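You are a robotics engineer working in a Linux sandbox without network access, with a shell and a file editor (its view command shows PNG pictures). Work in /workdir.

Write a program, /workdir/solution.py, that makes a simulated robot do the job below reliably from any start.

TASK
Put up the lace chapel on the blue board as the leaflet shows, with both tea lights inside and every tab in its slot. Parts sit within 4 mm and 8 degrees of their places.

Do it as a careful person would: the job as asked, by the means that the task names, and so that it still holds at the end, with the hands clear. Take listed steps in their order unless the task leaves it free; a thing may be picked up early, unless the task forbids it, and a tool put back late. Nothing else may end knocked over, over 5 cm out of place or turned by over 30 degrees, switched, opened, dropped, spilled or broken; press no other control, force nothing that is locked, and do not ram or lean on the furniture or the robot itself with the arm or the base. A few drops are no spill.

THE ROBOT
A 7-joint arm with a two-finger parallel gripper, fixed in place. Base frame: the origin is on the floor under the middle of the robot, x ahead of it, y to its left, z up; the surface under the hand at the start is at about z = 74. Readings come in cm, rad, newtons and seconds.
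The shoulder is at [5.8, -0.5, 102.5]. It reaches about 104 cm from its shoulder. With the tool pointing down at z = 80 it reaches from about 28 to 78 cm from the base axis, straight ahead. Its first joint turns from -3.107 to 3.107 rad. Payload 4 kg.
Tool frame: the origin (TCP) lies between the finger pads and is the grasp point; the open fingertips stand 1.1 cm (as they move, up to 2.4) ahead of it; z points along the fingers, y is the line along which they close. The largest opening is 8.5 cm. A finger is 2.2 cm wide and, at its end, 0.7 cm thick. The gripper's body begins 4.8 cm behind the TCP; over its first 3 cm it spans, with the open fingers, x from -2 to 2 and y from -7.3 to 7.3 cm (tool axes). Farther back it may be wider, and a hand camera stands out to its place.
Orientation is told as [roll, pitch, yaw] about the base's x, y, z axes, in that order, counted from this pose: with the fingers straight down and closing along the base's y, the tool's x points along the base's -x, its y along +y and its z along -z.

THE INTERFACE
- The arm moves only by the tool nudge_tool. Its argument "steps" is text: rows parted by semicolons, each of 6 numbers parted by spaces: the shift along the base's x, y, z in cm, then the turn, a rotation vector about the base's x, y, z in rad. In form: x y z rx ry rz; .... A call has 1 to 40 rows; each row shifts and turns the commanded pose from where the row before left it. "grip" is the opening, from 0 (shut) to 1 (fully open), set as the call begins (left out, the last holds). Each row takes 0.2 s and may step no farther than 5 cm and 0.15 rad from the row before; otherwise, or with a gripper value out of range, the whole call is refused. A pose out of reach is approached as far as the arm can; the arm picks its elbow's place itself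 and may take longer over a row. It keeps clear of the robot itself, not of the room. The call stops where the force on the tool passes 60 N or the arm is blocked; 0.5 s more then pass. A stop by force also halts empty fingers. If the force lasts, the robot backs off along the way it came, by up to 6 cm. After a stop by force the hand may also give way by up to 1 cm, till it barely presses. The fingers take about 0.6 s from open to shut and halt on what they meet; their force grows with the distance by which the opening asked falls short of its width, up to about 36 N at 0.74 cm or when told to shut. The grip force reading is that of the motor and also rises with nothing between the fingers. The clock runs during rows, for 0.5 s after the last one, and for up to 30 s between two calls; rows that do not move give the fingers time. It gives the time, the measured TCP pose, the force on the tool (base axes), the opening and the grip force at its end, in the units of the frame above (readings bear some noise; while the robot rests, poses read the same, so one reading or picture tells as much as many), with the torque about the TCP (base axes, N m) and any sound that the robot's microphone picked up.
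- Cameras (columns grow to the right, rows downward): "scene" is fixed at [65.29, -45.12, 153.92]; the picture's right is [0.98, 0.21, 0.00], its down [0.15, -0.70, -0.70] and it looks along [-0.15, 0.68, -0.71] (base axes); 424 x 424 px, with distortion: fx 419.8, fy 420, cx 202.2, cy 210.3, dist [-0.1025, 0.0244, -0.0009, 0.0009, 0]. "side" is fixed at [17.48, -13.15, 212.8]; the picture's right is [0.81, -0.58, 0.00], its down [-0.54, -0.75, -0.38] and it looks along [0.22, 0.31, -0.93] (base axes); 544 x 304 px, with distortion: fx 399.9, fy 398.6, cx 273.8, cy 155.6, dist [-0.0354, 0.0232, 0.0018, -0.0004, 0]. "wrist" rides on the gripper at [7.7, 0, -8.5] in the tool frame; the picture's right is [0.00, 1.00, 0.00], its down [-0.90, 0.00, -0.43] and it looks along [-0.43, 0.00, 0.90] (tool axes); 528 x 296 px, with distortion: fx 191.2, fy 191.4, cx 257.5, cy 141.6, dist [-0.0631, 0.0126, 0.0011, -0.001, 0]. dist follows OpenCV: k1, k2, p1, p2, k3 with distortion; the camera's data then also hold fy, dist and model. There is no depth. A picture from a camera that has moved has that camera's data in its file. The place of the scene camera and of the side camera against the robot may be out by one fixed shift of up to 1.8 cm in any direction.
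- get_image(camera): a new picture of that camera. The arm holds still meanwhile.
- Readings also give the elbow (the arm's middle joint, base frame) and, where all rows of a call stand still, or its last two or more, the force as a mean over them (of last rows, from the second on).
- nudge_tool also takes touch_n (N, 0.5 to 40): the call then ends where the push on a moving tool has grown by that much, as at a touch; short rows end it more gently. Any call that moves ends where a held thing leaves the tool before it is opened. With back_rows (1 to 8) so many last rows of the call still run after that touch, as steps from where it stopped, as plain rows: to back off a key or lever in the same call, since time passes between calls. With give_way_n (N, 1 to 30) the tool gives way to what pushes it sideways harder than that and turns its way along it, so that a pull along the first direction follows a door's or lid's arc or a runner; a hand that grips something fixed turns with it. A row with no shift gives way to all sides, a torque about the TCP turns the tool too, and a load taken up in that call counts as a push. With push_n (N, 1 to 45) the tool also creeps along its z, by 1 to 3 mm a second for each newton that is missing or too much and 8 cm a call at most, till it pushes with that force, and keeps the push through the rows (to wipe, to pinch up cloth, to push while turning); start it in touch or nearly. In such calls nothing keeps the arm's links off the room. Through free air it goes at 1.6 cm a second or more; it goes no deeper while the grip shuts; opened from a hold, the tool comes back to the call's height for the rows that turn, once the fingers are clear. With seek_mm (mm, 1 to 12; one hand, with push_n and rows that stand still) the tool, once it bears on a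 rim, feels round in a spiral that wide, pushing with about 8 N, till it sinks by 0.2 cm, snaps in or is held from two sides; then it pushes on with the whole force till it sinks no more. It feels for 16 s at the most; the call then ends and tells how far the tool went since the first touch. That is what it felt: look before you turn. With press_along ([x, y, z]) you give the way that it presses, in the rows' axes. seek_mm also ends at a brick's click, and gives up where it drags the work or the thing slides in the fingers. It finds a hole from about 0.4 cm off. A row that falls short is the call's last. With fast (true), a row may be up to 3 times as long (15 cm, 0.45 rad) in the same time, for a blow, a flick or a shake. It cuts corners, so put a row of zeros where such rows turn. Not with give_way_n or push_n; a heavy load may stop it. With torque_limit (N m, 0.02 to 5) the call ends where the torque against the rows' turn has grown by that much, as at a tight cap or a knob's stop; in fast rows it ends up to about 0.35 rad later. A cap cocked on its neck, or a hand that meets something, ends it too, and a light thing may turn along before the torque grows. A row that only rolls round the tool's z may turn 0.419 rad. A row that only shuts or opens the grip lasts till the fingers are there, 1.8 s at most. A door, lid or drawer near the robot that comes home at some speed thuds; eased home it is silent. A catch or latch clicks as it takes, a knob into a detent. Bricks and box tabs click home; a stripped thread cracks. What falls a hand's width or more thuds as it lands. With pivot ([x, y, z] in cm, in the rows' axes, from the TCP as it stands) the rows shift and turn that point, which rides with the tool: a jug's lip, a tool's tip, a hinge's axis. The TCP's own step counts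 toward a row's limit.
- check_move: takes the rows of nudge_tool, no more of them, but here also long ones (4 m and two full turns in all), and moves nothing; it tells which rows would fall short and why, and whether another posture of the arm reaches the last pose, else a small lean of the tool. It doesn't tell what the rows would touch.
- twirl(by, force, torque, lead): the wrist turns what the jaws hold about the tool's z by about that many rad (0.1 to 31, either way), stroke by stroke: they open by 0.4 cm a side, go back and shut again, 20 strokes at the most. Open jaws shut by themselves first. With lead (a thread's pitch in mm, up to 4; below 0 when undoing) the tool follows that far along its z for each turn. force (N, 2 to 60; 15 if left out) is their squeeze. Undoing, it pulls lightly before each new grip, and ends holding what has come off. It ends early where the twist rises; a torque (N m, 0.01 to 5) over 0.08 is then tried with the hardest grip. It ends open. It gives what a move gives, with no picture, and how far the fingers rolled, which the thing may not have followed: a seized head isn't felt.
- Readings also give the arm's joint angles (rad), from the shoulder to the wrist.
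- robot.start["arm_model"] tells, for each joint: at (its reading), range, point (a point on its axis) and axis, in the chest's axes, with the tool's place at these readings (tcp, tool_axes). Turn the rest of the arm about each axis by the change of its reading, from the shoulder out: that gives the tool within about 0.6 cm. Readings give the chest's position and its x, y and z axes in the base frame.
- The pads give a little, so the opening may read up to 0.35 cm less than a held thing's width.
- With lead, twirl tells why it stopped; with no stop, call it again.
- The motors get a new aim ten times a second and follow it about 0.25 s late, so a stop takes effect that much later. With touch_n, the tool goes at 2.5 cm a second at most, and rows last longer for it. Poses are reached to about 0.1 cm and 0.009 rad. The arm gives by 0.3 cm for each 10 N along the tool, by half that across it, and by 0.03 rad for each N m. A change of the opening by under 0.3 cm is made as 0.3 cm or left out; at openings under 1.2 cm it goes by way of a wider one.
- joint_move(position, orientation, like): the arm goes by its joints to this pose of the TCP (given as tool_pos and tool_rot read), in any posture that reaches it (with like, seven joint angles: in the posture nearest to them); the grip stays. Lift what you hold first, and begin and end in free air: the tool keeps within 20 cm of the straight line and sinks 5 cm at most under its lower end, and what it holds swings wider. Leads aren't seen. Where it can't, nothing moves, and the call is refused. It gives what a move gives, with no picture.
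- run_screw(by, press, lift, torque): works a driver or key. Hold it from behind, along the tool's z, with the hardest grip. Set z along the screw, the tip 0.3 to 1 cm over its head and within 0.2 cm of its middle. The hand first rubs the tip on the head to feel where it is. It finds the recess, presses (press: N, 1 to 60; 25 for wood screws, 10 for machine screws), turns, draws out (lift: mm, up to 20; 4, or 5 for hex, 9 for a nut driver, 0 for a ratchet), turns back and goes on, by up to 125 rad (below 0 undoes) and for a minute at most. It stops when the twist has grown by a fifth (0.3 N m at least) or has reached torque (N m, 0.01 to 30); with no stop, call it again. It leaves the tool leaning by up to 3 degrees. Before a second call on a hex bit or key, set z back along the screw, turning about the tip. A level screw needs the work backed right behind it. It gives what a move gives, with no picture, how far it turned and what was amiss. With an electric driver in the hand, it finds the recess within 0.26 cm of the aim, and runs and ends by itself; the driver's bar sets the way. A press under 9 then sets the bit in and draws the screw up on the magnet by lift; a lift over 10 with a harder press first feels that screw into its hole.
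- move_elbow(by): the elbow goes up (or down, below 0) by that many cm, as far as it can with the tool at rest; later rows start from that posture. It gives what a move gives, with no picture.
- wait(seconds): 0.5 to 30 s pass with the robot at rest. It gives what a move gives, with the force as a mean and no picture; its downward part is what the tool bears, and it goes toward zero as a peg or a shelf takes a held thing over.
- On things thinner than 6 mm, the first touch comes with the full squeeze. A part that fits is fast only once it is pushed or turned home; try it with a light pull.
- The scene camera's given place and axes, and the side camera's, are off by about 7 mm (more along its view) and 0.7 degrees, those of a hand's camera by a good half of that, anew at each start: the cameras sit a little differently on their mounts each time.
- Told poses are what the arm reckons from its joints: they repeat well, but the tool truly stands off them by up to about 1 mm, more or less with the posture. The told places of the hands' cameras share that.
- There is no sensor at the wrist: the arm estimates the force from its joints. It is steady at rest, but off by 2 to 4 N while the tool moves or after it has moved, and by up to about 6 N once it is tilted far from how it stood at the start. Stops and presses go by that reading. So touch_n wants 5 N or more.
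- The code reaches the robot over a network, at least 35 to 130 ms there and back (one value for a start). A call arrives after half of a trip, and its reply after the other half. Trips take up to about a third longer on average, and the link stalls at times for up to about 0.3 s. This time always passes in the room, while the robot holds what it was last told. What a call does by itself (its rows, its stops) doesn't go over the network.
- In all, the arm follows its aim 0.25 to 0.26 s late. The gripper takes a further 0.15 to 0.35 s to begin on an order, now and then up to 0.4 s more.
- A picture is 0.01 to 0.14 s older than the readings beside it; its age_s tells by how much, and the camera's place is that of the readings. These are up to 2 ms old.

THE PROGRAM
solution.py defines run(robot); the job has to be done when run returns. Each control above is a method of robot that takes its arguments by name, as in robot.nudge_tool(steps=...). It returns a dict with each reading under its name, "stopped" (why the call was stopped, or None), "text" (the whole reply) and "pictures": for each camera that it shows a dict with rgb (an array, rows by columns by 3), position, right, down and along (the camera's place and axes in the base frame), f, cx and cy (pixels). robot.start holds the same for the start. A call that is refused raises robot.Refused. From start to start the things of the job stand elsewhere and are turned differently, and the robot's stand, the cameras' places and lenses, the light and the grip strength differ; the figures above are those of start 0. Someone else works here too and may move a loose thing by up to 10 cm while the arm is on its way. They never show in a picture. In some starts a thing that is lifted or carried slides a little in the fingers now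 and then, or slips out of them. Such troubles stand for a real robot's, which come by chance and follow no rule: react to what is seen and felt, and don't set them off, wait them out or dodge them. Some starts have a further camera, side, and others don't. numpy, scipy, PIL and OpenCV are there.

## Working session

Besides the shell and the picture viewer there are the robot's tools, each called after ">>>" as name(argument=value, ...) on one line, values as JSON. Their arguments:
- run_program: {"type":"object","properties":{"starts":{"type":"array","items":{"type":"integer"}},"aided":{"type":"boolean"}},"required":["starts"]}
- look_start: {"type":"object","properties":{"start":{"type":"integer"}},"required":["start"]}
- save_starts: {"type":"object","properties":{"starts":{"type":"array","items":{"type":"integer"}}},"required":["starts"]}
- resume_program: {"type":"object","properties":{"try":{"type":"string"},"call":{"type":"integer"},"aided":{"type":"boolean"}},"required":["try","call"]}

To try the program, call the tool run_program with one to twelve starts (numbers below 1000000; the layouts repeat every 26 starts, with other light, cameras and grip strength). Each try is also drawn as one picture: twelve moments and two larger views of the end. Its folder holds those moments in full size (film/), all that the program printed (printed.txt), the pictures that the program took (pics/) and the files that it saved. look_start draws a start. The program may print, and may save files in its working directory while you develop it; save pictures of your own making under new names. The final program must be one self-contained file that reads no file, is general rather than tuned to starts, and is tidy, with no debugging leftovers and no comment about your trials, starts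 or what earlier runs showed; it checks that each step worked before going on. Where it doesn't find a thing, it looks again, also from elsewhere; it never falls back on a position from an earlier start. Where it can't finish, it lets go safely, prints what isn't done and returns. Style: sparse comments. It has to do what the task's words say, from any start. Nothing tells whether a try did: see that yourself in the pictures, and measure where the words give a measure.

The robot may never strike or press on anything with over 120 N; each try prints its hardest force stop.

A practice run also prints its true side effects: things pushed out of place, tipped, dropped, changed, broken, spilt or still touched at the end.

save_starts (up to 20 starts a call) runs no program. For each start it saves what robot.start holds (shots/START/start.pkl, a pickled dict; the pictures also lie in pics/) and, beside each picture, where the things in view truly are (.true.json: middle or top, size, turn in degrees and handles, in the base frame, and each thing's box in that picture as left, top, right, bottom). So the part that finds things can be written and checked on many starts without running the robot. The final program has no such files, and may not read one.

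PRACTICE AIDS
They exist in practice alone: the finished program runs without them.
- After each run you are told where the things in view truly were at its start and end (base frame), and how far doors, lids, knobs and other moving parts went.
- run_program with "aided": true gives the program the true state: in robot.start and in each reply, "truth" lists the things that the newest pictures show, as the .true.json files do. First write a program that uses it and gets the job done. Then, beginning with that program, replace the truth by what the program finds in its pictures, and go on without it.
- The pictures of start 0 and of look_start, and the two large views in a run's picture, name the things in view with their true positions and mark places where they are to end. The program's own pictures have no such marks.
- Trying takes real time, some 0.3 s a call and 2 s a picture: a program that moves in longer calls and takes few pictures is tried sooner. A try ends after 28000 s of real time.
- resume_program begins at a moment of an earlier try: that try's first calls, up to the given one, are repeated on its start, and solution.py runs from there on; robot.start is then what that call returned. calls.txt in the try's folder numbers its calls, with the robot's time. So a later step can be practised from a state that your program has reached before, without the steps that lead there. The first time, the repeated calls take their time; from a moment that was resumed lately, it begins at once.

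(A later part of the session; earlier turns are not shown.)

```bash
cd /workdir && cat src/30_arm.py
```

```text
# ---------------------------------------------------------------- moving

class Arm:
    def __init__(self, robot):
        self.robot, self.mount, self.load_width = robot, np.eye(4), 0
        self.take(robot.start)
        self.aim = self.pose

    def take(self, reply):
        self.pose = shift(reply['tool_pos']) @ turn(Rotation.from_euler('xyz', reply['tool_rot']).as_rotvec()) @ DOWN
        self.force, self.opening = np.array(reply['force'], float), reply['grip_width']
        self.angles = np.array(reply['joint angles'])

    def look(self):
        return View(self.robot.get_image(camera='wrist')['pictures']['wrist'], self.opening, self.mount)

    def unwind(self, T):
        """Goes to a pose by the joints, so that the elbow ends up."""
        orientation = Rotation.from_matrix((T @ DOWN)[:3, :3]).as_euler('xyz')
        self.take(self.robot.joint_move(position=T[:3, 3].tolist(), orientation=orientation.tolist(),
                                        like=np.insert(joints(T)[0], 2, 0).tolist()))
        self.aim = self.pose

    def lift_elbow(self):
        if abs(self.angles[2]) > 0.5:
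            self.take(self.robot.move_elbow(by=30))
            self.aim = self.pose

    def follow(self, path, pace=4.5, opening=None, touch=None, free=True):
        """Moves through the poses, by at most `pace` a row; tells whether a touch ended the move."""
        rows = []
        for A, B in zip([self.aim] + path, path):
            step = gap(A, B)
            count = max(1, int(np.ceil(max(norm(step[:3]) / pace, norm(step[3:]) / 0.14))))
            rows += [step / count] * count
        options = {} if opening is None else {'grip': opening / 8.5}
        if touch:
            options['touch_n'] = touch
        for chunk in np.array_split(rows, (len(rows) + 39) // 40):
            steps = '; '.join(' '.join(f'{v:.5f}' for v in row) for row in chunk)
            reply = self.robot.nudge_tool(steps=steps, **options)
            self.take(reply)
            self.aim, reason = reduce(moved, chunk, self.aim), reply['stopped']
            if 'out of reach' in reply['text'] and away(self.aim, self.pose) > (2.5 if free and not touch else 0.3):
                reason = reason or 'a pose was out of reach'
            if self.load_width and self.opening < 0.4 * self.load_width:
                reason = 'the part left the tool'
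            if reason:
                self.aim = self.pose
                if 'left the tool' in reason and not self.load_width:
                    return self.follow(path, pace, opening, touch, free)
                if 'as was asked' in reason:
                    return True
                raise (Dropped if 'left the tool' in reason else Trouble)(reason.split(';')[0])
        error = gap(path[-1], self.pose)
        self.aim = moved(path[-1], error * (0 if not free else 1 if norm(error[:3]) > 0.5 else 0.2))
        return False

    def grip(self, opening):
        self.follow([self.aim] * 3, opening=opening, free=False)

    def steer(self, goal, point):
        """The aim that brings a point of the tool over its place at `goal`, allowing for the arm's present error."""
        error = carry(self.aim, point) - carry(self.pose, point)
        return shift(np.clip(error, -0.12, 0.12) * [0.8, 0.8, 0]) @ goal

    def press(self, goal, point, beyond=0.35):
        """Sinks in small steps till something bears the tool; gives the height that is left over the goal."""
        rest, height = self.force[2], self.aim[2, 3] - goal[2, 3]
        while height > -beyond:
            height -= 0.2
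            self.follow([self.steer(raised(goal, height), point)], free=False)
            lag, push = self.pose[2, 3] - self.aim[2, 3], self.force[2] - rest
            trace('   h %.2f lag %.2f push %.1f err' % (height, lag, push), np.round(carry(self.pose, point) - carry(goal, point), 2)[:2])
            if push > 8 or (push > 3 and lag > 0.2) or lag > 0.35:
                break
        return self.pose[2, 3] - goal[2, 3]
```

```bash
cd /workdir && sed -n 1,450p src/40_job.py
```

```text
# ---------------------------------------------------------------- choosing grasps

# The tool's pose in the held part's frame, the widths shut and open, how far the hand comes and goes along its
# fingers, a cost, and where the hand stands as it shuts, if the part only then swings into that pose.
Grip = namedtuple('Grip', 'pose width opening run cost onset', defaults=(0, 0, np.eye(4)))
SCOOP_LEANS = (0, 0.45, -0.45)
# Tilts in which a part can be let go on the table, each with the cost of ending there; roof and spire fall upright.
TABLE_RESTS = {'tea light': [(0, 2), (PI / 2, np.inf)], 'spire': [(0, 2), (0.4, 5)], 'roof': [(0, 2), (1.15, 8)]}


def jaw(kind):
    """A part's width between the pads, and the opening that goes round it."""
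    return {'tea light': (3.55, 5.2), 'spire': (1.45, 3.2)}.get(kind, (THICK, 1.3))


def symmetries(kind):
    count = {'tea light': 16, 'spire': 4}.get(kind, 2)
    return np.array([turn(2 * PI * i / count * Z) for i in range(count)])


@lru_cache(None)
def grasps(kind):
    """Tool poses in a part's frame, and a cost for each."""
    poses, costs = [], []
    for lean in np.radians([*np.arange(-45, 46, 7.5), -3.5, 3.5]):
        dip = 1.1 * abs(np.sin(lean))
        if kind == 'tea light':
            tips = [(-np.sin(lean), 0.55 + dip, 0, 0)]
        elif kind == 'spire':
            tips = [(-0.8 * np.sin(lean), 6.9 + 0.4 * dip, yaw, 0) for yaw in np.arange(0.5, 4) * PI / 8]
        elif kind == 'roof':
            tips = [(-np.sin(lean), 5.05 + dip, 0, 0)]
        else:
            offsets = {'long wall': (0, 1.5, 3), 'fence': (0, 0.8, 1.6), 'fir': (0, 0.5, 1)}.get(kind, (0, 1))
            depths = {min(depth, HEIGHT[kind] - TAB - 0.45 - dip) for depth in (3.9, 3.2, 2.5, 1.8)}
            tips = [(x - 0.46 * depth * np.sin(lean), HEIGHT[kind] - depth, 0,
                     0.6 * abs(x) + 1.5 * (max(depths) - depth))
                    for x in {sign * x for x in offsets for sign in (1, -1)} for depth in depths]
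        for x, z, yaw, cost in tips:
            G = turn(yaw * Z) @ shift([x, 0, z]) @ turn(lean * Y) @ DOWN @ shift(-tip_length(jaw(kind)[0]) * Z)
            inside = carry(inv(G), cloud(kind))
            if (inside[:, 2] > -3.5 - np.clip(abs(inside[:, 0]) - 2.5, 0, 4)).all():
                poses.append(G)
                costs.append(cost + 2 * abs(lean) + 2 * lean ** 2)
    return np.array(poses), np.array(costs)


def crowding(room):
    return 2 * np.maximum(0, 1.2 - room) ** 2 + 60 * np.maximum(0, 0.4 - room)


class Access:
    """What it costs to have the hand at one place in each grasp, depending on which neighbours stand there."""

    def __init__(self, spot, fixed, changing):
        self.poses = spot.pose @ symmetries(spot.kind)[:, None] @ grasps(spot.kind)[0]
        self.shape, poses = self.poses.shape[:2], self.poses.reshape(-1, 4, 4)
        corners = np.array([(10.2, 0, -9, 1), (8.5, 0, -14.4, 1), (-6.5, 0, -8.4, 1)])
        self.base = (20 * np.maximum(0, np.maximum(strain(poses), strain(raised(poses, 5))))
                     + 0.3 * np.maximum(0, strain(raised(poses, 15))) + awkwardness(poses)
                     + 10 * np.maximum(0, TABLE + DECK + 1.5 - (poses[:, 2] @ corners.T).min(1)))
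        usable = self.base < self.base.min() + 40

        def room(thing):
            points = carry(thing.pose, cloud(thing.kind))
            points = points[norm((points - spot.pose[:3, 3])[:, :2], axis=1) < 25]
            if thing.kind == 'spire':
                points = np.concatenate([points - d * Z for d in range(0, 9)])
            distances = np.zeros(len(poses))
            distances[usable] = clearance(poses[usable], jaw(spot.kind)[1], points)
            return distances - (thing.kind == 'leaflet')

        self.room = np.min([room(thing) for thing in fixed if thing is not spot.root], 0)
        self.rooms = {thing: room(thing) for thing in changing if thing is not spot}
        self.costs = lru_cache(None)(self.costs)

    def costs(self, present):
        room = np.min([self.room] + [self.rooms[thing] for thing in present if thing in self.rooms], 0)
        return (self.base + crowding(room)).reshape(self.shape)


def plan(parts, seats, fixed):
    """The next transfer in the easiest order for a step: the part, the grip, its seat and its turn there."""
    picks = {part: Access(part, fixed, parts) for part in parts}
    puts = {seat: Access(seat, fixed + parts, seats) for seat in seats}

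    @lru_cache(None)
    def best(left, filled):
        options = []
        for part, seat in product(parts, seats):
            if part in left and seat not in filled and part.kind == seat.kind:
                pick, put = picks[part].costs(left), puts[seat].costs(filled)
                total = pick.min(0) + put.min(0) + grasps(part.kind)[1]
                g = total.argmin()
                first, second = symmetries(part.kind)[[pick[:, g].argmin(), put[:, g].argmin()]]
                grip = Grip(first @ grasps(part.kind)[0][g], *jaw(part.kind), cost=total[g])
                neighbours = sum(norm(other.pose[:3, 3] - part.pose[:3, 3]) < 4 for other in [*left, *fixed]
                                 if other.kind in PANELS) - 1
                options.append((total[g] + 2 * (neighbours > 1) + best(left - {part}, filled | {seat})[0],
                                part, grip, seat, second @ first.T))
        return min(options, key=itemgetter(0), default=(0,))

    trace('plan cost %.1f' % best(frozenset(parts), frozenset())[0])
    return best(frozenset(parts), frozenset())[1:]


def pinches(kind):
    """Grips across a panel's edges, from every side, to several depths, and also a little askew."""
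    pad = np.array(list(product(np.linspace(-1.1, 1.1, 45), [0], np.linspace(-2.2, 0, 45))))
    styles = [(0.2, 0), (0.4, 0), (0.7, 0), (1.1, 0), (0.2, 0.22), (0.2, -0.22)]
    for (width, spot), angle, (depth, skew) in product(PINCHES[kind], np.radians(np.arange(9, 360, 18)), styles):
        frame = shift([spot, 0, HEIGHT[kind] / 2]) @ turn(PI / 2 * Y) if kind == 'long wall' else shift(spot * Z)
        R = turn(angle * X) @ turn(PI / 2 * Z) @ DOWN
        levels = pad @ R[1, :3] * np.sign(R[1, 2])
        contact = pad[abs(levels.max() - levels - depth - abs(skew) * width / 2 + 0.07) < 0.08].mean(0)
        G = frame @ turn(skew * Z) @ shift(0.07 * np.sign(R[1, 2]) * Y) @ R @ shift(-tip_length(width) * Z - contact)
        if clearance(G, width + 1.4, cloud(kind))[0] > 0.3 and abs(R[1, 2]) > 3 * abs(skew):
            yield Grip(G, width, width + 1.4, 5, 4 + 0.4 * norm(frame[:3, 3] - middle(kind)) + 15 * abs(skew)
                       + (2.7 - 1.5 * R[1, 2] ** 2) / depth + 20 * (kind == 'fir' and spot == TAB))


def scoops(kind):
    """Grips by the faces with the fingers aslant to them, one finger reaching under the panel's end."""
    tip = tip_length(THICK)
    for lean, depth, slant in product(SCOOP_LEANS, (1.1, 1.7), (-0.62, -0.35, 0.35, 0.62)):
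        reach = outline(kind) @ turn(lean * Y)[:3, 2]
        end = outline(kind)[reach > reach.max() - 0.01].mean(0)
        edge, aside = (tip - depth) * Z, depth * np.tan(slant) / 2 + 0.15 * np.sign(slant)
        yield Grip(shift(end) @ turn(lean * Y) @ DOWN @ shift(-edge), THICK, 2.5, 5, 11 - 3 * depth + 4 * abs(slant),
                   shift(edge) @ turn(slant * X) @ shift(aside * Y - edge))


@lru_cache(None)
def rescue_grips(kind):
    """Grips for a part in any attitude."""
    width, opening = jaw(kind)
    tip, usual = shift(tip_length(width) * Z), list(zip(*grasps(kind)))
    if kind in PANELS:
        half = np.array(PANELS[kind])
        for side, lean, z, depth in product((1, -1), (0.78, 1), np.arange(2.6, HEIGHT[kind] - 0.8), (1.2, 2)):
            x = np.interp(z + 0.5, half[:, 1], half[:, 0]) - depth
            usual.append((shift([side * x, 0, z]) @ turn(side * lean * Y) @ DOWN @ inv(tip), 9 - 1.5 * depth))
        for side in (1, -1):
            usual.append((shift([side * max(0, half[-1, 0] - 0.7), 0, HEIGHT[kind] - 2]) @ DOWN @ inv(tip), 7))
    else:
        usual += [(G @ tip @ turn(lean * Y) @ inv(tip) @ shift(-0.6 * Z), cost + 3)
                  for G, cost in usual for lean in (-0.2, 0.2) if G[2, 2] > -0.8]
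        if kind == 'tea light':
            usual += [(shift(1.8 * Z) @ DOWN @ G, cost) for G, cost in usual]
        elif kind == 'spire':
            usual += [(shift(7.8 * Z) @ turn(lean * Y) @ DOWN @ shift([x, 0, depth]) @ inv(tip), 8 - 3 * depth)
                      for lean, x, depth in product((0.95, 1.2, 1.45, 1.7), (0, 0.5), (0.5, 0.8))]
        else:
            eave = shift([0, 3.3, 1.65]) @ turn(PI / 4 * X)
            usual += [(eave @ turn(lean * Y) @ inv(tip), 6) for lean in (0, 0.5, -0.5)]
    grips = [Grip(G, width, opening, 5, cost) for G, cost in usual]
    return grips + [*scoops(kind), *pinches(kind)] if kind in PANELS else grips


def effort(poses, width, opening, things):
    """What it costs to take or leave a part at each of these poses, coming and going along the fingers."""
    stages = [poses @ shift(-d * Z) for d in (0, 2.5, 5)]
    stages += [raised(stages[-1], 5), raised(poses, 3)]
    tilt = np.arccos(np.clip(-poses[:, 2, 2], -1, 1))
    plates = [thing for thing in things if thing.kind in PLATES]
    floor = np.min([headroom(poses, size, plates) for size in (width, opening)], 0)
    costs = (20 * np.max([strain(stage).clip(0) for stage in stages], 0) + awkwardness(poses)
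             + 2 * tilt ** 2 + 100 * (tilt > 1.25) - 300 * floor.clip(None, 0))
    usable = costs < 60
    points = clouds([thing for thing in things if thing.kind not in PLATES])
    points = points[norm(points - poses[:, :3, 3].mean(0), axis=1) < 14 + 2.5 * (points[:, 2] - TABLE)]
    costs[usable] += crowding(np.min([clearance(stage[usable], opening, points) for stage in stages]
                                     + [clearance(poses[usable], width, points)], 0))
    return np.where(usable, costs, 1000)


def efforts(kind, T, grips, things, taking):
    """The effort for a part at one pose, for each of its turns and each grip."""
    blocks = []
    for (width, opening), group in groupby(grips, itemgetter(1, 2)):
        tools = T @ symmetries(kind)[:, None] @ [grip.pose @ grip.onset if taking else grip.pose for grip in group]
        opening = opening if taking else loosened(width, opening)
        blocks.append(effort(tools.reshape(-1, 4, 4), width, opening, things).reshape(tools.shape[:2]))
    return np.concatenate(blocks, 1)


def loosened(width, opening):
    return 1.3 if width == THICK else opening


def overhangs(kind, things):
    """Places on the decks where a panel can lie with its end over the edge, ready to be scooped."""
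    tree, grips, options = KDTree(clouds([thing for thing in things if thing.kind not in PLATES])), [*scoops(kind)], []
    for plate, side, lean in product([thing for thing in things if thing.kind in PLATES], range(4), SCOOP_LEANS):
        out, half = np.roll(PLATES[plate.kind], side)
        lying = turn(PI / 2 * Z) @ turn(PI / 2 * X) @ turn(-lean * Y) @ shift(-middle(kind))
        inset = max(0.6, carry(lying, outline(kind))[:, 0].max() - 2.6)
        for along in np.linspace(2.5 - half, half - 2.5, int(half)):
            spot = turn(side * PI / 2 * Z) @ shift([out - inset, along, DECK + THICK / 2])
            place = Thing('deck', spot @ lying, plate)
            if tree.query(carry(place.pose, cloud(kind)))[0].min() > 1:
                cost = (efforts(kind, place.pose, grips, things, True) + [grip.cost for grip in grips]).min()
                options.append((cost - 0.3 * min(8, tree.query(carry(place.pose, middle(kind)))[0]), place))
    chosen = []
    for cost, place in sorted(options, key=itemgetter(0)):
        if cost < 60 and all(apart(kind, place.pose, other.pose) > 5 for other in chosen):
            chosen.append(place)
    return chosen[:10]


def shunning(poses, tried):
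    return sum(8 * (norm(poses - T, axis=(-2, -1)) < 1.2) for T in tried)


def plan_rescue(part, rests, things, shunned):
    """The first transfer in the easiest chain that takes a part to a seat of its own, by way of other resting places.
    Each rest is a place and what it costs to end there; the shunned tool poses have been tried."""
    kind, turns, grips = part.kind, symmetries(part.kind), rescue_grips(part.kind)
    own = np.array([grip.cost for grip in grips])
    loose = np.array([grip.width != THICK for grip in grips]) * (1000 if kind == 'fir' else 30)
    tools = part.pose @ turns[:, None] @ [grip.pose for grip in grips]
    start = efforts(kind, part.pose, grips, things, True) + own + shunning(tools, shunned)
    leave = np.array([efforts(kind, raised(place.pose, 0.9 * (place.kind == 'deck')), grips, things, False)
                      + loose * (place.kind in PANELS) for place, _ in rests])
    values = np.array([value for _, value in rests], float)
    onward = (leave.min(1) + values[:, None]).min(0) + own
    for r in np.flatnonzero(np.isinf(values)):
        values[r] = 6 + (efforts(kind, rests[r][0].pose, grips, things, True) + onward).min()
    total = start.min(0) + leave.min(1) + values[:, None]
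    r, g = np.unravel_index(total.argmin(), total.shape)
    trace('RESCUE cost %.1f = pick %.1f (own %.1f) put %.1f then %.1f' % (total[r, g], start[:, g].min(), own[g], leave[r, :, g].min(), values[r]), 'w', grips[g][1:3], 'at', grips[g].pose[:3, 3].round(1), 'dir', grips[g].pose[:3, 2].round(2), 'to', rests[r][0].kind, rests[r][0].root.kind)
    first, second = turns[start[:, g].argmin()], turns[leave[r, :, g].argmin()]
    return grips[g]._replace(pose=first @ grips[g].pose, cost=total[r, g]), rests[r][0], second @ first.T


def lies_flat(part):
    return part.kind in PANELS and abs(part.pose[2, 1]) > 0.85


def touches(part, way, plates):
    """Poses from which the shut fingers can move a part: on its face if it lies flat, else behind it."""
    body, centre = carry(part.pose, cloud(part.kind)), carry(part.pose, middle(part.kind))
    tip, heading = shift(-tip_length(0) * Z), np.arctan2(way[1], way[0])
    if lies_flat(part):
        face = shift(centre + THICK / 2 * Z) @ DOWN
        return [face @ turn(yaw * Z) @ turn(lean * Y) @ shift(1.1 * np.sign(lean) * X) @ tip
                for yaw in np.arange(12) * PI / 6 for lean in (0, 0.3, -0.3, 0.6, -0.6)]
    lane = body[abs((body - centre) @ np.cross(way, Z)) < 0.8]
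    spot = centre + (((lane - centre) @ way).min() - 1.9) * way + max(TABLE + 0.03 - centre[2], -1) * Z
    poses = np.array([shift(spot) @ turn((heading + quarters * PI / 2) * Z) @ DOWN @ tip for quarters in range(4)])
    while headroom(np.array([shift(d * way) @ poses[0] for d in range(6)]), 0, plates).min() < 0.15:
        poses = raised(poses, 0.04)
    return [T for T in poses if T[2, 3] - tip_length(0) < lane[:, 2].max()]


def plan_slide(part, things, area, shunned):
    """The cost and the poses of a stroke with shut fingers that slides a part to where it is easier to take."""
    body, centre = carry(part.pose, cloud(part.kind)), carry(part.pose, middle(part.kind))
    plates, options = [thing for thing in things if thing.kind in PLATES], [(np.inf,)]
    level = unit(np.cross(part.pose[:3, 1] + 0.1 * part.pose[:3, 2], Z))
    grips = rescue_grips(part.kind)
    own, slack = [grip.cost for grip in grips], 0.5 if lies_flat(part) else 1
    choices = (range(8), (2, 4, 7), (0, 0.7, -0.7)) if lies_flat(part) else (range(0, 8, 2), (2, 3.6), [0])

    def move(step, spin):
        return shift(centre + step) @ turn(spin * Z) @ shift(-centre)

    for eighths, length, spin in product(*choices):
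        way = carry(turn(eighths * PI / 4 * Z), level)
        swept = np.array([carry(move(s * length * way, s * spin), body) for s in np.linspace(0, 1, 30)])
        free = np.array([outside(piece, swept) for thing in things for piece in thing.bodies])
        ends, starts = np.array([centre, centre + (length + 0.5) * way])[:, :2], touches(part, way, plates)
        if not starts or ((free[:, 0] > 0.3) & (free.min(1) < -0.03)).sum() > 3 or outside(area, ends[1]) > -0.5:
            continue
        stroke = np.array([move(s * (length + slack) * way, 1.35 * s * spin) @ starts for s in np.linspace(0, 1, 4)])
        costs = np.max([effort(poses, 0, 0, things) for poses in stroke], 0) + shunning(stroke[-1], shunned)
        after = efforts(part.kind, move(length * way, spin) @ part.pose, grips, things, True) + own
        brink = any(outside(plate.bodies[0][4:, :2], ends).prod() < 0 for plate in plates)
        options.append((costs.min() + min(after.min() + length, 80 - length) + 4 * abs(spin) + 12 * brink,
                        *stroke[:, costs.argmin()]))
        trace('   slide', way.round(2), length, spin, brink, 'cost %.1f then %.1f' % (costs.min(), after.min()))
    return min(options, key=itemgetter(0))


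# ---------------------------------------------------------------- the job

WANTED = [('board', 1, 0.55), ('narrow rack', 1, 0.6), ('wide rack', 1, 0.6), ('roof', 1, 0.55), ('spire', 1, 0.62),
          ('tea light', 2, 0.72)]
OVERVIEWS = [[(70, 30, 30), (20, 30, 30), (-30, 30, 30), (-45, 38, 50), (-10, 38, 50), (25, 38, 50), (60, 38, 50)],
             [(85, 30, 40), (45, 50, 55), (45, 25, 26), (5, 50, 55), (-5, 25, 26), (-30, 50, 55), (-65, 30, 40)]]


def offsets(grip):
    """Where else to try a slot, along and across it, the likeliest first."""
    doubt = np.array((0.06, 0.06) if not grip.run else (0.15, 0.05) if grip.width == THICK else (0.05, 0.2))
    grid = 0.09 * np.array(list(product(range(-6, 7), repeat=2)))
    odds = norm(grid / doubt, axis=1)
    return [(0, 0)] + [grid[i] for i in np.argsort(odds, kind='stable')[1:] if odds[i] < 3.1]


def overview(azimuth, tilt, radius=42):
    return (shift(SHOULDER) @ turn(np.radians(azimuth) * Z) @ shift([radius, 0, 26]) @ turn(-np.radians(tilt) * Y)
            @ turn(PI * Z) @ DOWN @ shift(-CAMERA))


def viewpoints(point, obstacles, count, distance=26):
    """Tool poses that show a point from directions as unlike each other as the arm and the room allow."""
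    azimuth = np.arctan2(point[1], point[0] - SHOULDER[0])
    ways = np.concatenate([circle(np.sin(a), np.cos(a), 12) for a in np.radians([3, 25, 40, 52])])
    hands = np.array([turn(azimuth * Z) @ turn(-tilt * Y) @ turn((PI + spin) * Z) @ DOWN @ shift(-CAMERA)
                      for spin in (0, 0.8, -0.8, 1.6, -1.6) for tilt in (0, 0.35, 0.7, -0.3)])
    poses = (np.array([shift(point + distance * way) for way in ways])[:, None] @ hands).reshape(-1, 4, 4)
    x, y, z = (inv(poses @ LENS) @ np.r_[point, 1])[:, :3].T
    poses = poses[(abs(x) < 0.9 * z) & (abs(y + 0.3 * z) < 0.22 * z) & (strain(poses) < -0.5)]
    poses = poses[clearance(poses, 5.2, obstacles) > 3]
    if not len(poses):
        return []
    eyes, chosen = (poses @ LENS)[:, :3, 3], [0]
    while len(chosen) < count:
        chosen.append(norm(eyes[:, None] - eyes[chosen], axis=-1).min(1).round(1).argmax())
    return [poses[i] for i in [0] + sorted(set(chosen) - {0}, key=lambda i: joints(poses[i])[0][5])]


def low_way(poses, hold, things, area):
    """Bends a way round or closely over the things, so that a tea light carried along it cannot fall far."""
    points, ends = clouds(things), (np.array(poses)[[0, -1]] @ hold)[:, :3, 3]
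    grid = KDTree(np.mgrid[-10:100:1.5, -90:90:1.5].reshape(2, -1).T)
    tops = np.array([points[near, 2].max(initial=TABLE + DECK) - TABLE
                     for near in KDTree(points[:, :2]).query_ball_point(grid.data, 4.3)])
    beyond = abs(norm(grid.data - SHOULDER[:2], axis=1) - 50) - 20
    toll = 1 + (tops - 5).clip(0) ** 2 + 4 * (outside(area, grid.data) + 1).clip(0) ** 2 + beyond.clip(0) ** 2
    first, *cells = grid.query(ends[:, :2])[1]
    before = dijkstra(grid.sparse_distance_matrix(grid, 3.5).multiply(toll).tocsr(), True, first, True)[1]
    while cells[0] != first:
        cells.insert(0, before[cells[0]])
    spots, path = [ends[0, :2], *grid.data[cells[1:-1]], ends[1, :2]], []
    for spot, i in zip(spots, np.linspace(0, len(poses) - 1, len(spots)).round().astype(int)):
        T = shift(np.r_[spot, TABLE + DECK + 2] - (poses[i] @ hold)[:3, 3]) @ poses[i]
        options = np.array([raised(T, h) for h in np.arange(0, 12, 0.25)])
        under = points[norm(points[:, :2] - spot, axis=1) < 3.4, 2].max(initial=TABLE)
        clear = ((clearance(options, jaw('tea light')[0], points) > 1) & ((options @ hold)[:, 2, 3] > under + 1.1)
                 & (strain(options) < 0.5))
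        if not clear.any():
            return None
        path.append(options[clear.argmax()])
    return [raised(T, max(A[2, 3], B[2, 3]) - T[2, 3]) for A, B in zip(path, path[1:]) for T in (A, B)]


class Job:
    def __init__(self, robot):
        self.arm = Arm(robot)
        self.things, self.first_views = [], []
        self.board = self.area = None
        self.held = self.hold = self.grip = None

    def occupant(self, seat):
        return next((thing for thing in self.things if thing.base is seat), None)

    def empty_slots(self, plate):
        return [seat for seat in plate.seats if seat.kind in PANELS and not self.occupant(seat)]

    def room_along(self, path, points):
        room = min(clearance(path, 5.2, points).min(), headroom(np.array(path), 5.2, []).min())
        if self.held:
            body = cloud(self.held.kind)
            low, high = body.min(0) - 2.5 * Z, body.max(0)
            for T in path:
                local = carry(inv(T @ self.hold), points)
                room = min(room, norm(local - np.clip(local, low, high), axis=1).min(),
                           carry(T @ self.hold, body)[:, 2].min() - TABLE)
        return room

    def go_over(self, goal, above=0, opening=None):
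        """Rises, and crosses to a pose over the goal; gives the way down from there."""
        points, start, routes = clouds(self.things), self.arm.aim, []
        if self.held and self.held.kind == 'tea light':
            path = low_way([start, *swing(start, goal, self.arm.angles[4:]), goal], self.hold, self.things, self.area)
            trace('low way', path and np.round([(T @ self.hold)[2, 3] - TABLE for T in path[::2]], 1))
            if path:
                down = column(goal, max(path[-1][2, 3], goal[2, 3] + min(above, 4)))[::-1]
                self.arm.follow(path + down[:1])
                return down
        for top in np.arange(max(goal[2, 3] + above, TABLE + 18), max(goal[2, 3] + above + 1, TABLE + 50), 2):
            up, down = column(start, top), column(goal, top)[::-1]
            across = [up[-1]] + swing(up[-1], down[0], self.arm.angles[4:]) + [down[0]]
            routes.append((self.room_along(across, points), up[1:-1] + across, down))
            if routes[-1][0] > 2.5:
                break
        _, path, down = max(routes, key=itemgetter(0))
        trace('go over z %.1f room %.1f strain %.1f' % (down[0][2, 3], max(r[0] for r in routes), strain(np.array(path + down)).max()))
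        self.arm.follow(path)
        self.arm.lift_elbow()
        if opening is not None and abs(opening - self.arm.opening) > 0.2:
            self.arm.grip(opening)
        return down

    def descend(self, down, height):
        """Follows a way down to a height over its end."""
        end = column(down[-1], down[-1][2, 3] + height)[-1]
        self.arm.follow([T for T in down if end[2, 3] + 0.5 < T[2, 3] < self.arm.aim[2, 3]] + [end])

    def survey(self):
        arm, views, calibrated = self.arm, [], False
        for stations in OVERVIEWS:
            views += self.look_round(stations)
            missing = self.identify(views)
            if self.board and not calibrated:
                calibrated = any(self.calibrate() for _ in range(3))
                for view in views:
                    view.pose = view.told @ arm.mount
                missing = self.identify(views, [self.board] * calibrated)
            if calibrated and not missing:
                break
        else:
            raise Trouble('not found: ' + ', '.join(missing or ["the board's slots"]))
        for rack in [thing for thing in self.things if thing.seats and thing is not self.board]:
            self.inspect(rack, views)
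        self.mark_area()
        self.first_views = views
        for kind in HEIGHT:
            mark_evidence(views, kind, self.things)

    def mark_area(self):
        """Notes the stretch of table on which the things of the job stand."""
        near = [thing for thing in self.things
                if thing.kind != 'leaflet' or norm(thing.pose[:3, 3] - self.board.pose[:3, 3]) < 40]
        points = clouds(near)[:, :2]
        self.area = points[ConvexHull(points).vertices]

    def look_round(self, stations):
        views = []
        self.arm.follow(column(self.arm.aim, TABLE + 38), opening=0)
        for station in stations:
            with suppress(self.arm.robot.Refused):
                self.arm.unwind(overview(*station))
                views.append(self.arm.look())
        return views

    def look_at(self, point, count, distance=26):
        views = []
        for station in viewpoints(point, clouds(self.things), count, distance):
            with suppress(Trouble):
                self.go_over(station)
                views.append(self.arm.look())
        return views

    def identify(self, views, known=()):
        """Finds everything in the views; gives the kinds that are missing."""
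```

```bash
cd /workdir && sed -n 450,862p src/40_job.py
```

```text
        """Finds everything in the views; gives the kinds that are missing."""
        self.things = [*known] + [Thing('leaflet', T) for score, T in detect(views, 'leaflet', (45, 0), 90, 4)
                                  if score > 0.38 and unit(T[:2, 3]) @ T[:2, 1] > 0.4]
        missing = []
        for kind, count, least in WANTED[len(known):]:
            found = detect(views, kind, (40, 0), 85, count + 4)
            trace(kind, [(round(score, 2), xyt(T).tolist()) for score, T in found if self.vacant(T[:3, 3])][:count + 1])
            found = [T for score, T in found if score > least and self.vacant(T[:3, 3]) and norm(T[:2, 3]) < 105]
            missing += [kind] * (len(found) < count)
            self.things += [Thing(kind, refine(views, kind, T).pose) for T in found[:count]]
        self.board = next((thing for thing in self.things if thing.kind == 'board'), None)
        self.things += [Thing(seat.kind, np.eye(4), seat) for rack in self.things if rack is not self.board
                        for seat in rack.seats]
        trace([(t.kind, xyt(t.pose).tolist()) for t in self.things if not t.base])
        return missing

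    def inspect(self, rack, views):
        """Settles a rack's place, and which end is which, from close by."""
        near = self.look_at(rack.pose[:3, 3] + 4 * Z, 4, 32)
        for view in near:
            view.hide([carry(thing.pose, hull(thing.kind)) for thing in self.things if thing.kind in ('roof', 'spire')])
        T = detect(near or views, rack.kind, rack.pose[:2, 3], 12)[0][1]
        fit = refine(near or views, rack.kind, T)
        trace('inspect', rack.kind, xyt(inv(rack.pose) @ T), xyt(fit.pose), np.round(fit[1:], 2))
        rack.local = fit.pose

    def vacant(self, point, but=None):
        for thing in self.things:
            if thing is not but and not thing.base:
                local, body = carry(inv(thing.pose), point)[:2], cloud(thing.kind)[:, :2]
                if (local > body.min(0) - 1).all() and (local < body.max(0) + 1).all():
                    return False
        return True

    def calibrate(self):
        """Measures the camera's mount against the board; tells whether that worked."""
        views, board, points = [], self.board, clouds(self.things)
        stations = [(0, 24, 0), (0, 11, -2.1), (0, 11, -1), (-7, 16, -0.5), (0, 11, 0), (7, 16, 0.5), (0, 11, 1),
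                    (0, 11, 2.1)]
        for x, height, spin in stations:
            spot = carry(board.pose, [x, 0, height])
            T = shift(spot) @ turn((np.arctan2(spot[1], spot[0] - SHOULDER[0]) + PI + spin) * Z) @ DOWN
            T = next((U for U in column(T, TABLE + 36) if clearance(U, 1.3, points)[0] > 2.5), None)
            if T is not None:
                path = swing(self.arm.aim, T, self.arm.angles[4:]) + [T]
                self.arm.follow(path if clearance(path, 1.3, points).min() > 2.5 else self.go_over(T))
                self.arm.lift_elbow()
                views.append(self.arm.look())
        T = detect(views, 'board', board.pose[:2, 3], 12)[0][1]
        fits = [calibrate(views, U, self.empty_slots(board)) for U in T @ symmetries('board')]
        share, mount, board.local = max(fits, key=itemgetter(0))
        trace('mount', gap(np.eye(4), mount).round(4), xyt(board.pose), 'shares', [round(float(f[0]), 2) for f in fits], len(views))
        if share > 0.55:
            self.arm.mount = mount
        return share > 0.55

    def sight(self, thing, views, focus=None, support=0):
        """Updates a thing's pose from the views, also if it has been moved; tells whether it was seen."""
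        if not views:
            return False
        kind, slots, old = thing.kind, self.empty_slots(thing), thing.pose
        screens = [carry(other.pose, hull(other.kind)) for other in self.things if other is not thing
                   and other.kind in (HEIGHT if kind in PLATES else ('roof', 'spire'))]
        if self.held:
            body = hull(self.held.kind)
            screens.append(carry(self.arm.pose @ self.hold, np.r_[body, body - 1.5 * Z]))
        for view in views:
            view.hide(screens)
        fit = refine(views, kind, old, slots, focus, (0.35, 0.25), 0.3)
        trace('sight', kind, 'n %d support %.1f share %.2f' % fit[1:], xyt(fit.pose), 'moved', xyt(inv(old) @ fit.pose))
        if fit.share < 0.65 or fit.count < 10:
            guesses = [old] + [min(T @ symmetries(kind), key=lambda U: norm(gap(old, U)[3:]))
                               for score, T in detect(views, kind, old[:2, 3], 12, 3, old[2, 3])
                               if score > 0.2 and (kind in PLATES or thing.base or self.vacant(T[:3, 3], thing))]
            others = [refine(views, kind, T, slots, focus) for T in guesses]
            trace('   others', [(xyt(f.pose).tolist(), np.round(f[1:], 2).tolist()) for f in others])
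            fit = max([fit] + [other for other in others if other.support > 2.5 and other.count > fit.count + 3],
                      key=lambda option: option.count * option.share)
        if fit.share < 0.5 / len(views) ** 0.2 or fit.count < 10 or fit.support < support - 0.01:
            return False
        thing.local = inv(thing.base.pose) @ fit.pose if thing.base else fit.pose
        return True

    def locate(self, thing):
        """Finds a thing from where the hand is, or else from elsewhere."""
        if self.sight(thing, [self.arm.look()]):
            return
        here, points, views = self.arm.aim, clouds(self.things), []
        stations = [here @ shift(side * 9 * Y) for side in (1, -1)] + viewpoints(thing.pose[:3, 3], points, 5, 38)
        for station in stations:
            if strain(station) < 0 and self.room_along([station], points) > 2.5:
                trace('ELSEWHERE')
                self.go_over(station)
                views = views[-3:] * (not self.held) + [self.arm.look()]
                if self.sight(thing, views, support=2.5):
                    return
        thing.astray = thing.kind not in PLATES
        raise Trouble(f'the {thing.kind} is not to be seen')

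    def reach(self, thing, local, above, opening=None):
        """Brings the hand over a pose that rides on a thing, which may be moved meanwhile; gives the way down."""
        for _ in range(4):
            goal = thing.pose @ local
            hover = self.go_over(goal, above, opening)[0]
            self.locate(thing)
            if away(goal, thing.pose @ local) < 1.5:
                if away(hover, self.arm.aim) > 1:
                    hover = self.go_over(thing.pose @ local, above)[0]
                return column(thing.pose @ local, hover[2, 3])[::-1]
            trace('MOVED', thing.kind, gap(goal, thing.pose @ local).round(2))
            if not self.held:
                break
        raise Trouble(f'the {thing.kind} was moved')

    def pick(self, part, grip):
        arm, root = self.arm, part.root if part.kind in PANELS else part
        down = self.reach(root, inv(root.pose) @ part.pose @ grip.pose, 9, grip.opening)
        hover = HEIGHT[part.kind] - grip.pose[2, 3] + 3.8
        self.descend(down, hover)
        seen = self.sight(root, [arm.look()], (inv(root.pose) @ part.pose)[:3, 3])
        goal = part.pose @ grip.pose
        if away(goal, down[-1]) > 1 or root is part and not seen:
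            raise Trouble(f'the {root.kind} was moved')
        self.seize(part, grip, column(goal, goal[2, 3] + hover)[::-1])

    def seize(self, part, grip, way):
        """Shuts the fingers on a part at the end of the way, and lifts it."""
        arm = self.arm
        arm.follow(way[:1])
        part.astray = True
        blocked = arm.follow(way[1:], touch=8) and away(way[-1], arm.pose) > 0.3
        scooped = not np.allclose(grip.onset, np.eye(4))
        if not blocked:
            arm.grip(grip.width - 0.35 if part.kind in PANELS and grip.width > THICK else 0)
        if not blocked and scooped:
            trace('jam', arm.opening, arm.force)
            way = [shift(gap(way[-1] @ inv(grip.pose), part.pose)[:3] + 1.5 * Z) @ way[-1]]
            arm.follow(way, pace=0.6, free=False)
        trace('gripped', arm.opening, gap(way[-1], arm.pose).round(3), arm.force, 'q', arm.angles)
        give = 0.4 if part.kind in ('tea light', 'spire') else 0.15
        if not -give < arm.opening - grip.width < 0.15 + 0.08 * grip.width:
            arm.grip(grip.opening)
            arm.follow(way[:1], pace=1.5)
            raise Trouble(f'the fingers did not get the {part.kind}')
        if part.kind in ('roof', 'spire') and not grip.run:
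            self.sight(part, [arm.look()])
        slack = gap(np.eye(4), inv(arm.pose) @ part.pose @ grip.pose @ grip.onset) * (not scooped)
        self.hold = moved(np.eye(4), slack * (1 if part.kind == 'spire' else [1, 0, 1, 0, 1, 0])) @ inv(grip.pose)
        self.held, self.grip, arm.load_width = part, grip, grip.width
        self.things.remove(part)
        arm.follow([raised(arm.aim, 2.5)], pace=0.6, free=False)
        hook(self)

    def lower(self, goal, point, free, beyond):
        """Lowers the held part till it bears, with care from `free` over the goal on; gives the height that is left."""
        arm = self.arm
        if arm.follow([raised(goal, free)], pace=0.3, touch=5):
            arm.follow([raised(arm.aim, 0.4)])
        return arm.press(goal, point, beyond)

    def insert(self, seat, twist):
        """Puts the held panel's tab into a slot, feeling round for it if need be; tells whether it surely went home."""
        arm, plate = self.arm, seat.base

        def tool(along=0.0, across=0.0, height=0.0):
            return seat.pose @ shift([along, across, height]) @ twist @ inv(self.hold)

        foot, spots, felt = (self.hold @ inv(twist))[:3, 3], offsets(self.grip), []
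        aside, slid = 0.35 + abs(np.array(spots)[:, 1]).max(), 0
        self.descend(self.reach(plate, inv(plate.pose) @ tool(0, 0, TAB), 5), 4)
        self.sight(plate, [arm.look()], seat.local[:3, 3])
        arm.follow([tool(0, 0, TAB + 4)])
        left = self.lower(tool(), foot, TAB + 0.45, 0.35)
        trace('TRY', seat.kind, 0, 0, 'left %.2f' % left)
        while left > 0.7:
            if not spots:
                raise Trouble(f'the {seat.kind} does not go into its slot')
            if len(felt) % 6 == 0:
                # The deck beside the slot tells how far the panel has slid in the fingers.
                arm.follow([raised(arm.aim, TAB + 0.7)], pace=0.5, free=False)
                self.sight(plate, [arm.look()], seat.local[:3, 3])
                arm.follow([tool(0, aside, left + TAB + 0.4)])
                excess = arm.press(tool(0, aside, TAB), foot, 1.0)
                trace('SLID %.2f' % excess)
                self.hold, slid = inv(tool(0, 0, excess)) @ seat.pose @ twist, slid + excess
            along, across = spots.pop(0)
            arm.follow([raised(arm.aim, tool(0, 0, TAB + 0.3)[2, 3] - arm.aim[2, 3])], pace=0.5, free=False)
            arm.follow([tool(along, across, TAB + 0.45)], free=False)
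            left = arm.press(tool(along, across), foot)
            felt.append((left, across))
            trace('TRY', seat.kind, round(along, 2), round(across, 2), 'left %.2f' % left)
            if len(felt) == 5 and slid > 0.2:
                # A panel that slides may also turn, which takes its tab along the slot.
                spots = [(side * far, min(felt)[1]) for far in np.arange(0.2, 0.9, 0.12) for side in (1, -1)] + spots
        return left < 0.25 or not felt

    def set_down(self, place, twist):
        arm, plate = self.arm, place.base
        if plate:
            self.descend(self.reach(plate, place.local @ twist @ inv(self.hold), 6), 3)
            self.sight(plate, [arm.look()], place.local[:3, 3])
        else:
            self.descend(self.go_over(place.pose @ twist @ inv(self.hold), 6), 3)
        goal = place.pose @ twist @ inv(self.hold)
        arm.follow([raised(goal, 3)])
        self.lower(goal, self.hold[:3, 3], *((1.3, 0.2) if self.held.kind in PANELS else (0.7, 1.5)))
        trace('SET', place.kind, 'left %.2f' % (arm.pose[2, 3] - goal[2, 3]))

    def let_go(self, pose):
        """Opens the fingers and draws them clear; the part is taken to be at this pose."""
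        arm, part, grip = self.arm, self.held, self.grip
        part.base, part.local, self.held, arm.load_width = None, pose, None, 0
        self.things.append(part)
        with suppress(Trouble):
            arm.follow([raised(arm.aim, max(0, arm.pose[2, 3] - arm.aim[2, 3]))], free=False)
        with suppress(Trouble):
            arm.grip(loosened(grip.width, grip.opening))
            clear = arm.aim @ shift(-grip.run * Z)
            arm.follow(column(clear, clear[2, 3] + 6 - grip.run), pace=1.5)

    def put(self, place, twist):
        """Takes the held part to a place; it counts as seated there once that has been felt or seen."""
        part = self.held
        sure = (self.insert if place.kind in PANELS else self.set_down)(place, twist)
        self.let_go(place.pose @ twist)
        if self.grip.run:
            return
        if part.kind not in PANELS:
            views = [self.arm.look()]
            self.sight(self.board, views, place.local[:3, 3])
            sure = self.sight(part, views)
        part.astray = not (sure and self.settle(part))

    def settle(self, part):
        """Notes the seat that a part is in, if any; tells whether it stands as the usual grasps expect it."""
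        kind, T = part.kind, part.pose
        for seat in free_seats(self.things, [kind]):
            twist, error = seat_error(seat, T)
            if norm(error[:3]) < 2: trace('CHECK', kind, error[:3].round(2), np.degrees(error[3:]).round(1))
            if norm(error[:3]) < 0.3 and norm(error[3:]) < (0.05 if kind in PANELS else 0.09):
                part.base, part.local = seat, twist if kind in PANELS else inv(seat.pose) @ T
                return True
        if kind in PANELS or T[2, 2] < 0.95 or abs(T[2, 3] - TABLE) > 0.3:
            return False
        part.local = flat(*T[:2, 3], np.arctan2(T[1, 0], T[0, 0]), TABLE)
        return True

    def search_for(self, part):
        """Finds a part anew, however it may lie; a faint sighting counts once other views bear it out."""
        kind, views, sightings = part.kind, [], []
        part.base, part.local = None, part.pose
        others = [thing for thing in self.things if thing is not part]
        start = centre = carry(part.pose, middle(kind))
        for distance, stations in zip((26, 31, 23, 28, 34), OVERVIEWS * 3):
            views = views[-8:] + self.look_at(centre, 8, distance) or self.look_round(stations)
            for thing in others:
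                if not thing.base and thing.kind in (*PLATES, 'roof', 'spire') and away(thing.pose, shift(centre)) < 25:
                    self.sight(thing, views, support=5)
            keep(self, part, views, centre, [part.pose] + sightings)
            score, T = find_fallen(views, self.first_views, kind, others, centre, 18, [part.pose] + sightings)
            trace('FOUND %.2f' % score, repr((kind, T.round(3).tolist())))
            if score > 1.1 or score > 0.7 and any(apart(kind, T, other) < 1 for other in sightings):
                part.local = grounded(kind, T, others)
                if norm((carry(T, middle(kind)) - centre)[:2]) < 8:
                    return
            elif score <= 0.7:
                T, views = find_fallen(self.look_round(stations), self.first_views, kind, others, start, 50)[1], []
            sightings += [T] * bool(views)
            centre = carry(T, middle(kind))
        raise Trouble(f'the {kind} is not to be found')

    def bare_spot(self):
        """The roomiest place on the table that is in easy reach."""
        grid = np.array([(x, y, TABLE) for x in range(0, 90, 2) for y in range(-80, 80, 2)])
        room = np.minimum(KDTree(clouds(self.things)[:, :2]).query(grid[:, :2])[0], -outside(self.area, grid[:, :2]))
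        ease = room.clip(None, 9) - 0.15 * abs(norm((grid - SHOULDER)[:, :2], axis=1) - 50)
        return shift(grid[ease.argmax()])

    def rests(self, kind, things):
        """Where a part can be left, each place with the cost of ending there."""
        rests = [(seat, 0 if seat.base is self.board else 4) for seat in free_seats(self.things, [kind])]
        if kind in PANELS:
            return rests + [(place, np.inf) for place in overhangs(kind, things)]
        spot = self.bare_spot()
        for tilt, value in TABLE_RESTS[kind]:
            T = raised(turn(tilt * X), -carry(turn(tilt * X), cloud(kind))[:, 2].min())
            rests += [(Thing('table', spot @ turn(yaw * Z) @ T), value) for yaw in np.arange(8) * PI / 4]
        return rests

    def slide(self, part, stroke):
        arm = self.arm
        self.descend(self.go_over(stroke[0], 5, 0), 3)
        if lies_flat(part):
            height = self.lower(stroke[0], tip_length(0) * Z, 0.8, 0.5)
            if height < 1:
                arm.follow([raised(T, height - 0.15) for T in stroke], pace=0.5, touch=12, free=False)
        elif not arm.follow(stroke[:1], touch=6) or away(stroke[0], arm.pose) < 0.3:
            arm.follow(stroke[1:], touch=6)
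        trace('slid', gap(stroke[-1], arm.pose).round(2), arm.force)
        arm.follow(column(arm.aim, arm.aim[2, 3] + 5), pace=1.5)

    def rescue(self, part, shunned, limit):
        """Takes a stray part one move nearer to a seat, unless that costs more than the limit."""
        self.search_for(part)
        part.astray = not self.settle(part)
        if not part.astray:
            return True
        save(self)
        others = [thing for thing in self.things if thing is not part]
        grip, place, twist = plan_rescue(part, self.rests(part.kind, others), others, shunned)
        cost, *stroke = plan_slide(part, others, self.area, shunned) if grip.cost > 50 else [np.inf]
        if min(grip.cost, cost + 25) > limit:
            return False
        if cost + 25 < grip.cost:
            trace('PUSH', cost, lies_flat(part), gap(stroke[0], stroke[-1]).round(2), stroke[0][:3, 2].round(2))
            shunned.append(stroke[-1])
            self.slide(part, stroke)
            return True
        shunned.append(part.pose @ grip.pose)
        goal = part.pose @ grip.pose @ grip.onset
        way = [goal @ shift(-grip.run * Z), goal]
        self.descend(self.go_over(way[0], 3, grip.opening), 0)
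        self.seize(part, grip, way)
        snap(self.arm, 'lifted')
        self.put(place, twist)
        return True

    def give_up_load(self, dropped):
        """Empties the hand after a mishap: a part that is still held goes back to where it was taken."""
        arm, part = self.arm, self.held
        if not dropped:
            with suppress(Trouble):
                goal = part.pose @ inv(self.hold)
                self.descend(self.go_over(goal, 6), 4)
                self.lower(goal, self.hold[:3, 3], TAB + 0.45, 0.35)
        T = arm.pose @ self.hold
        self.let_go(raised(T, min(0, TABLE + DECK - carry(T, hull(part.kind))[:, 2].min())))

    def transfer(self, parts, limit):
        """Takes one of the parts from where it stands ready to the board, unless that costs more than the limit
        or would hem in a stray part."""
        litter = clouds([thing for thing in self.things if thing.astray])
        seats = [seat for seat in free_seats(self.things, {part.kind for part in parts})
                 if seat.base is self.board and (norm((litter - seat.pose[:3, 3])[:, :2], axis=1) > 7).all()]
        if not seats:
            return False
        part, grip, seat, twist = plan(parts, seats, [thing for thing in self.things if thing not in parts])
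        trace('==', part.kind, xyt(part.pose), 'to', xyt(seat.local), 'grasp', grip.pose[:3, 3].round(1), 'lean %.0f cost %.1f' % (np.degrees(np.arccos(min(1, -grip.pose[2, 2]))), grip.cost))
        if grip.cost > limit:
            return False
        self.pick(part, grip)
        self.put(seat, twist)
        return True

    def complete(self, kinds):
        """Does one step of the leaflet: stray parts first, easy moves before cramped ones."""
        shunned, mishaps = [], 0
        for _ in range(30):
            strays = [thing for thing in self.things if thing.astray]
            ready = [thing for thing in self.things
                     if thing.kind in kinds and thing.root is not self.board and not thing.astray]
            if not strays and not ready:
                return
            save(self)
            try:
                if not any(any(self.rescue(part, shunned, limit) for part in strays)
                           or ready and self.transfer(ready, limit - 25 if strays else np.inf) for limit in (60, 150)):
                    break
            except Trouble as trouble:
                trace('TROUBLE', trouble, xyt(self.arm.pose), self.arm.pose[2, 3])
                if self.held:
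                    self.give_up_load(isinstance(trouble, Dropped))
                mishaps += 1
                if mishaps == 10:
                    raise
        raise Trouble(f'the hand cannot get the {(strays + ready)[0].kind} to its place')

    def review(self):
        """Looks whether the roof and the spire, which only rest on the walls, are still in their places."""
        views = self.look_at(carry(self.board.pose, 7 * Z), 4, 30)
        self.sight(self.board, views)
        for part in [thing for thing in self.things if thing.kind in ('roof', 'spire')]:
            seen = self.sight(part, views)
            part.base, part.local = None, part.pose
            part.astray = not (seen and self.settle(part))

    def build(self):
        for kinds in STEPS:
            self.complete(kinds)
        self.review()
        self.complete(HEIGHT)

    def finish(self):
        """Empties the hand, takes it clear and tells what is not done."""
        with suppress(Trouble, self.arm.robot.Refused):
            if self.held:
                self.give_up_load(False)
            self.arm.follow(column(self.arm.aim, TABLE + 34))
        snap(self.arm, 'end')
        done = [thing.kind for thing in self.things if thing.root is self.board and not thing.astray]
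        left = Counter(kind for kind, *_ in SEATS['board']) - Counter(done)
        missing = ', '.join(f'{count} x {kind}' for kind, count in left.items())
        print(f'Not in place: {missing}' if missing else 'The chapel is up.')


def run(robot):
    job = Job(robot)
    try:
        job.survey()
        job.build()
    except (Trouble, robot.Refused) as trouble:
        print('Stopped:', trouble)
    job.finish()
```

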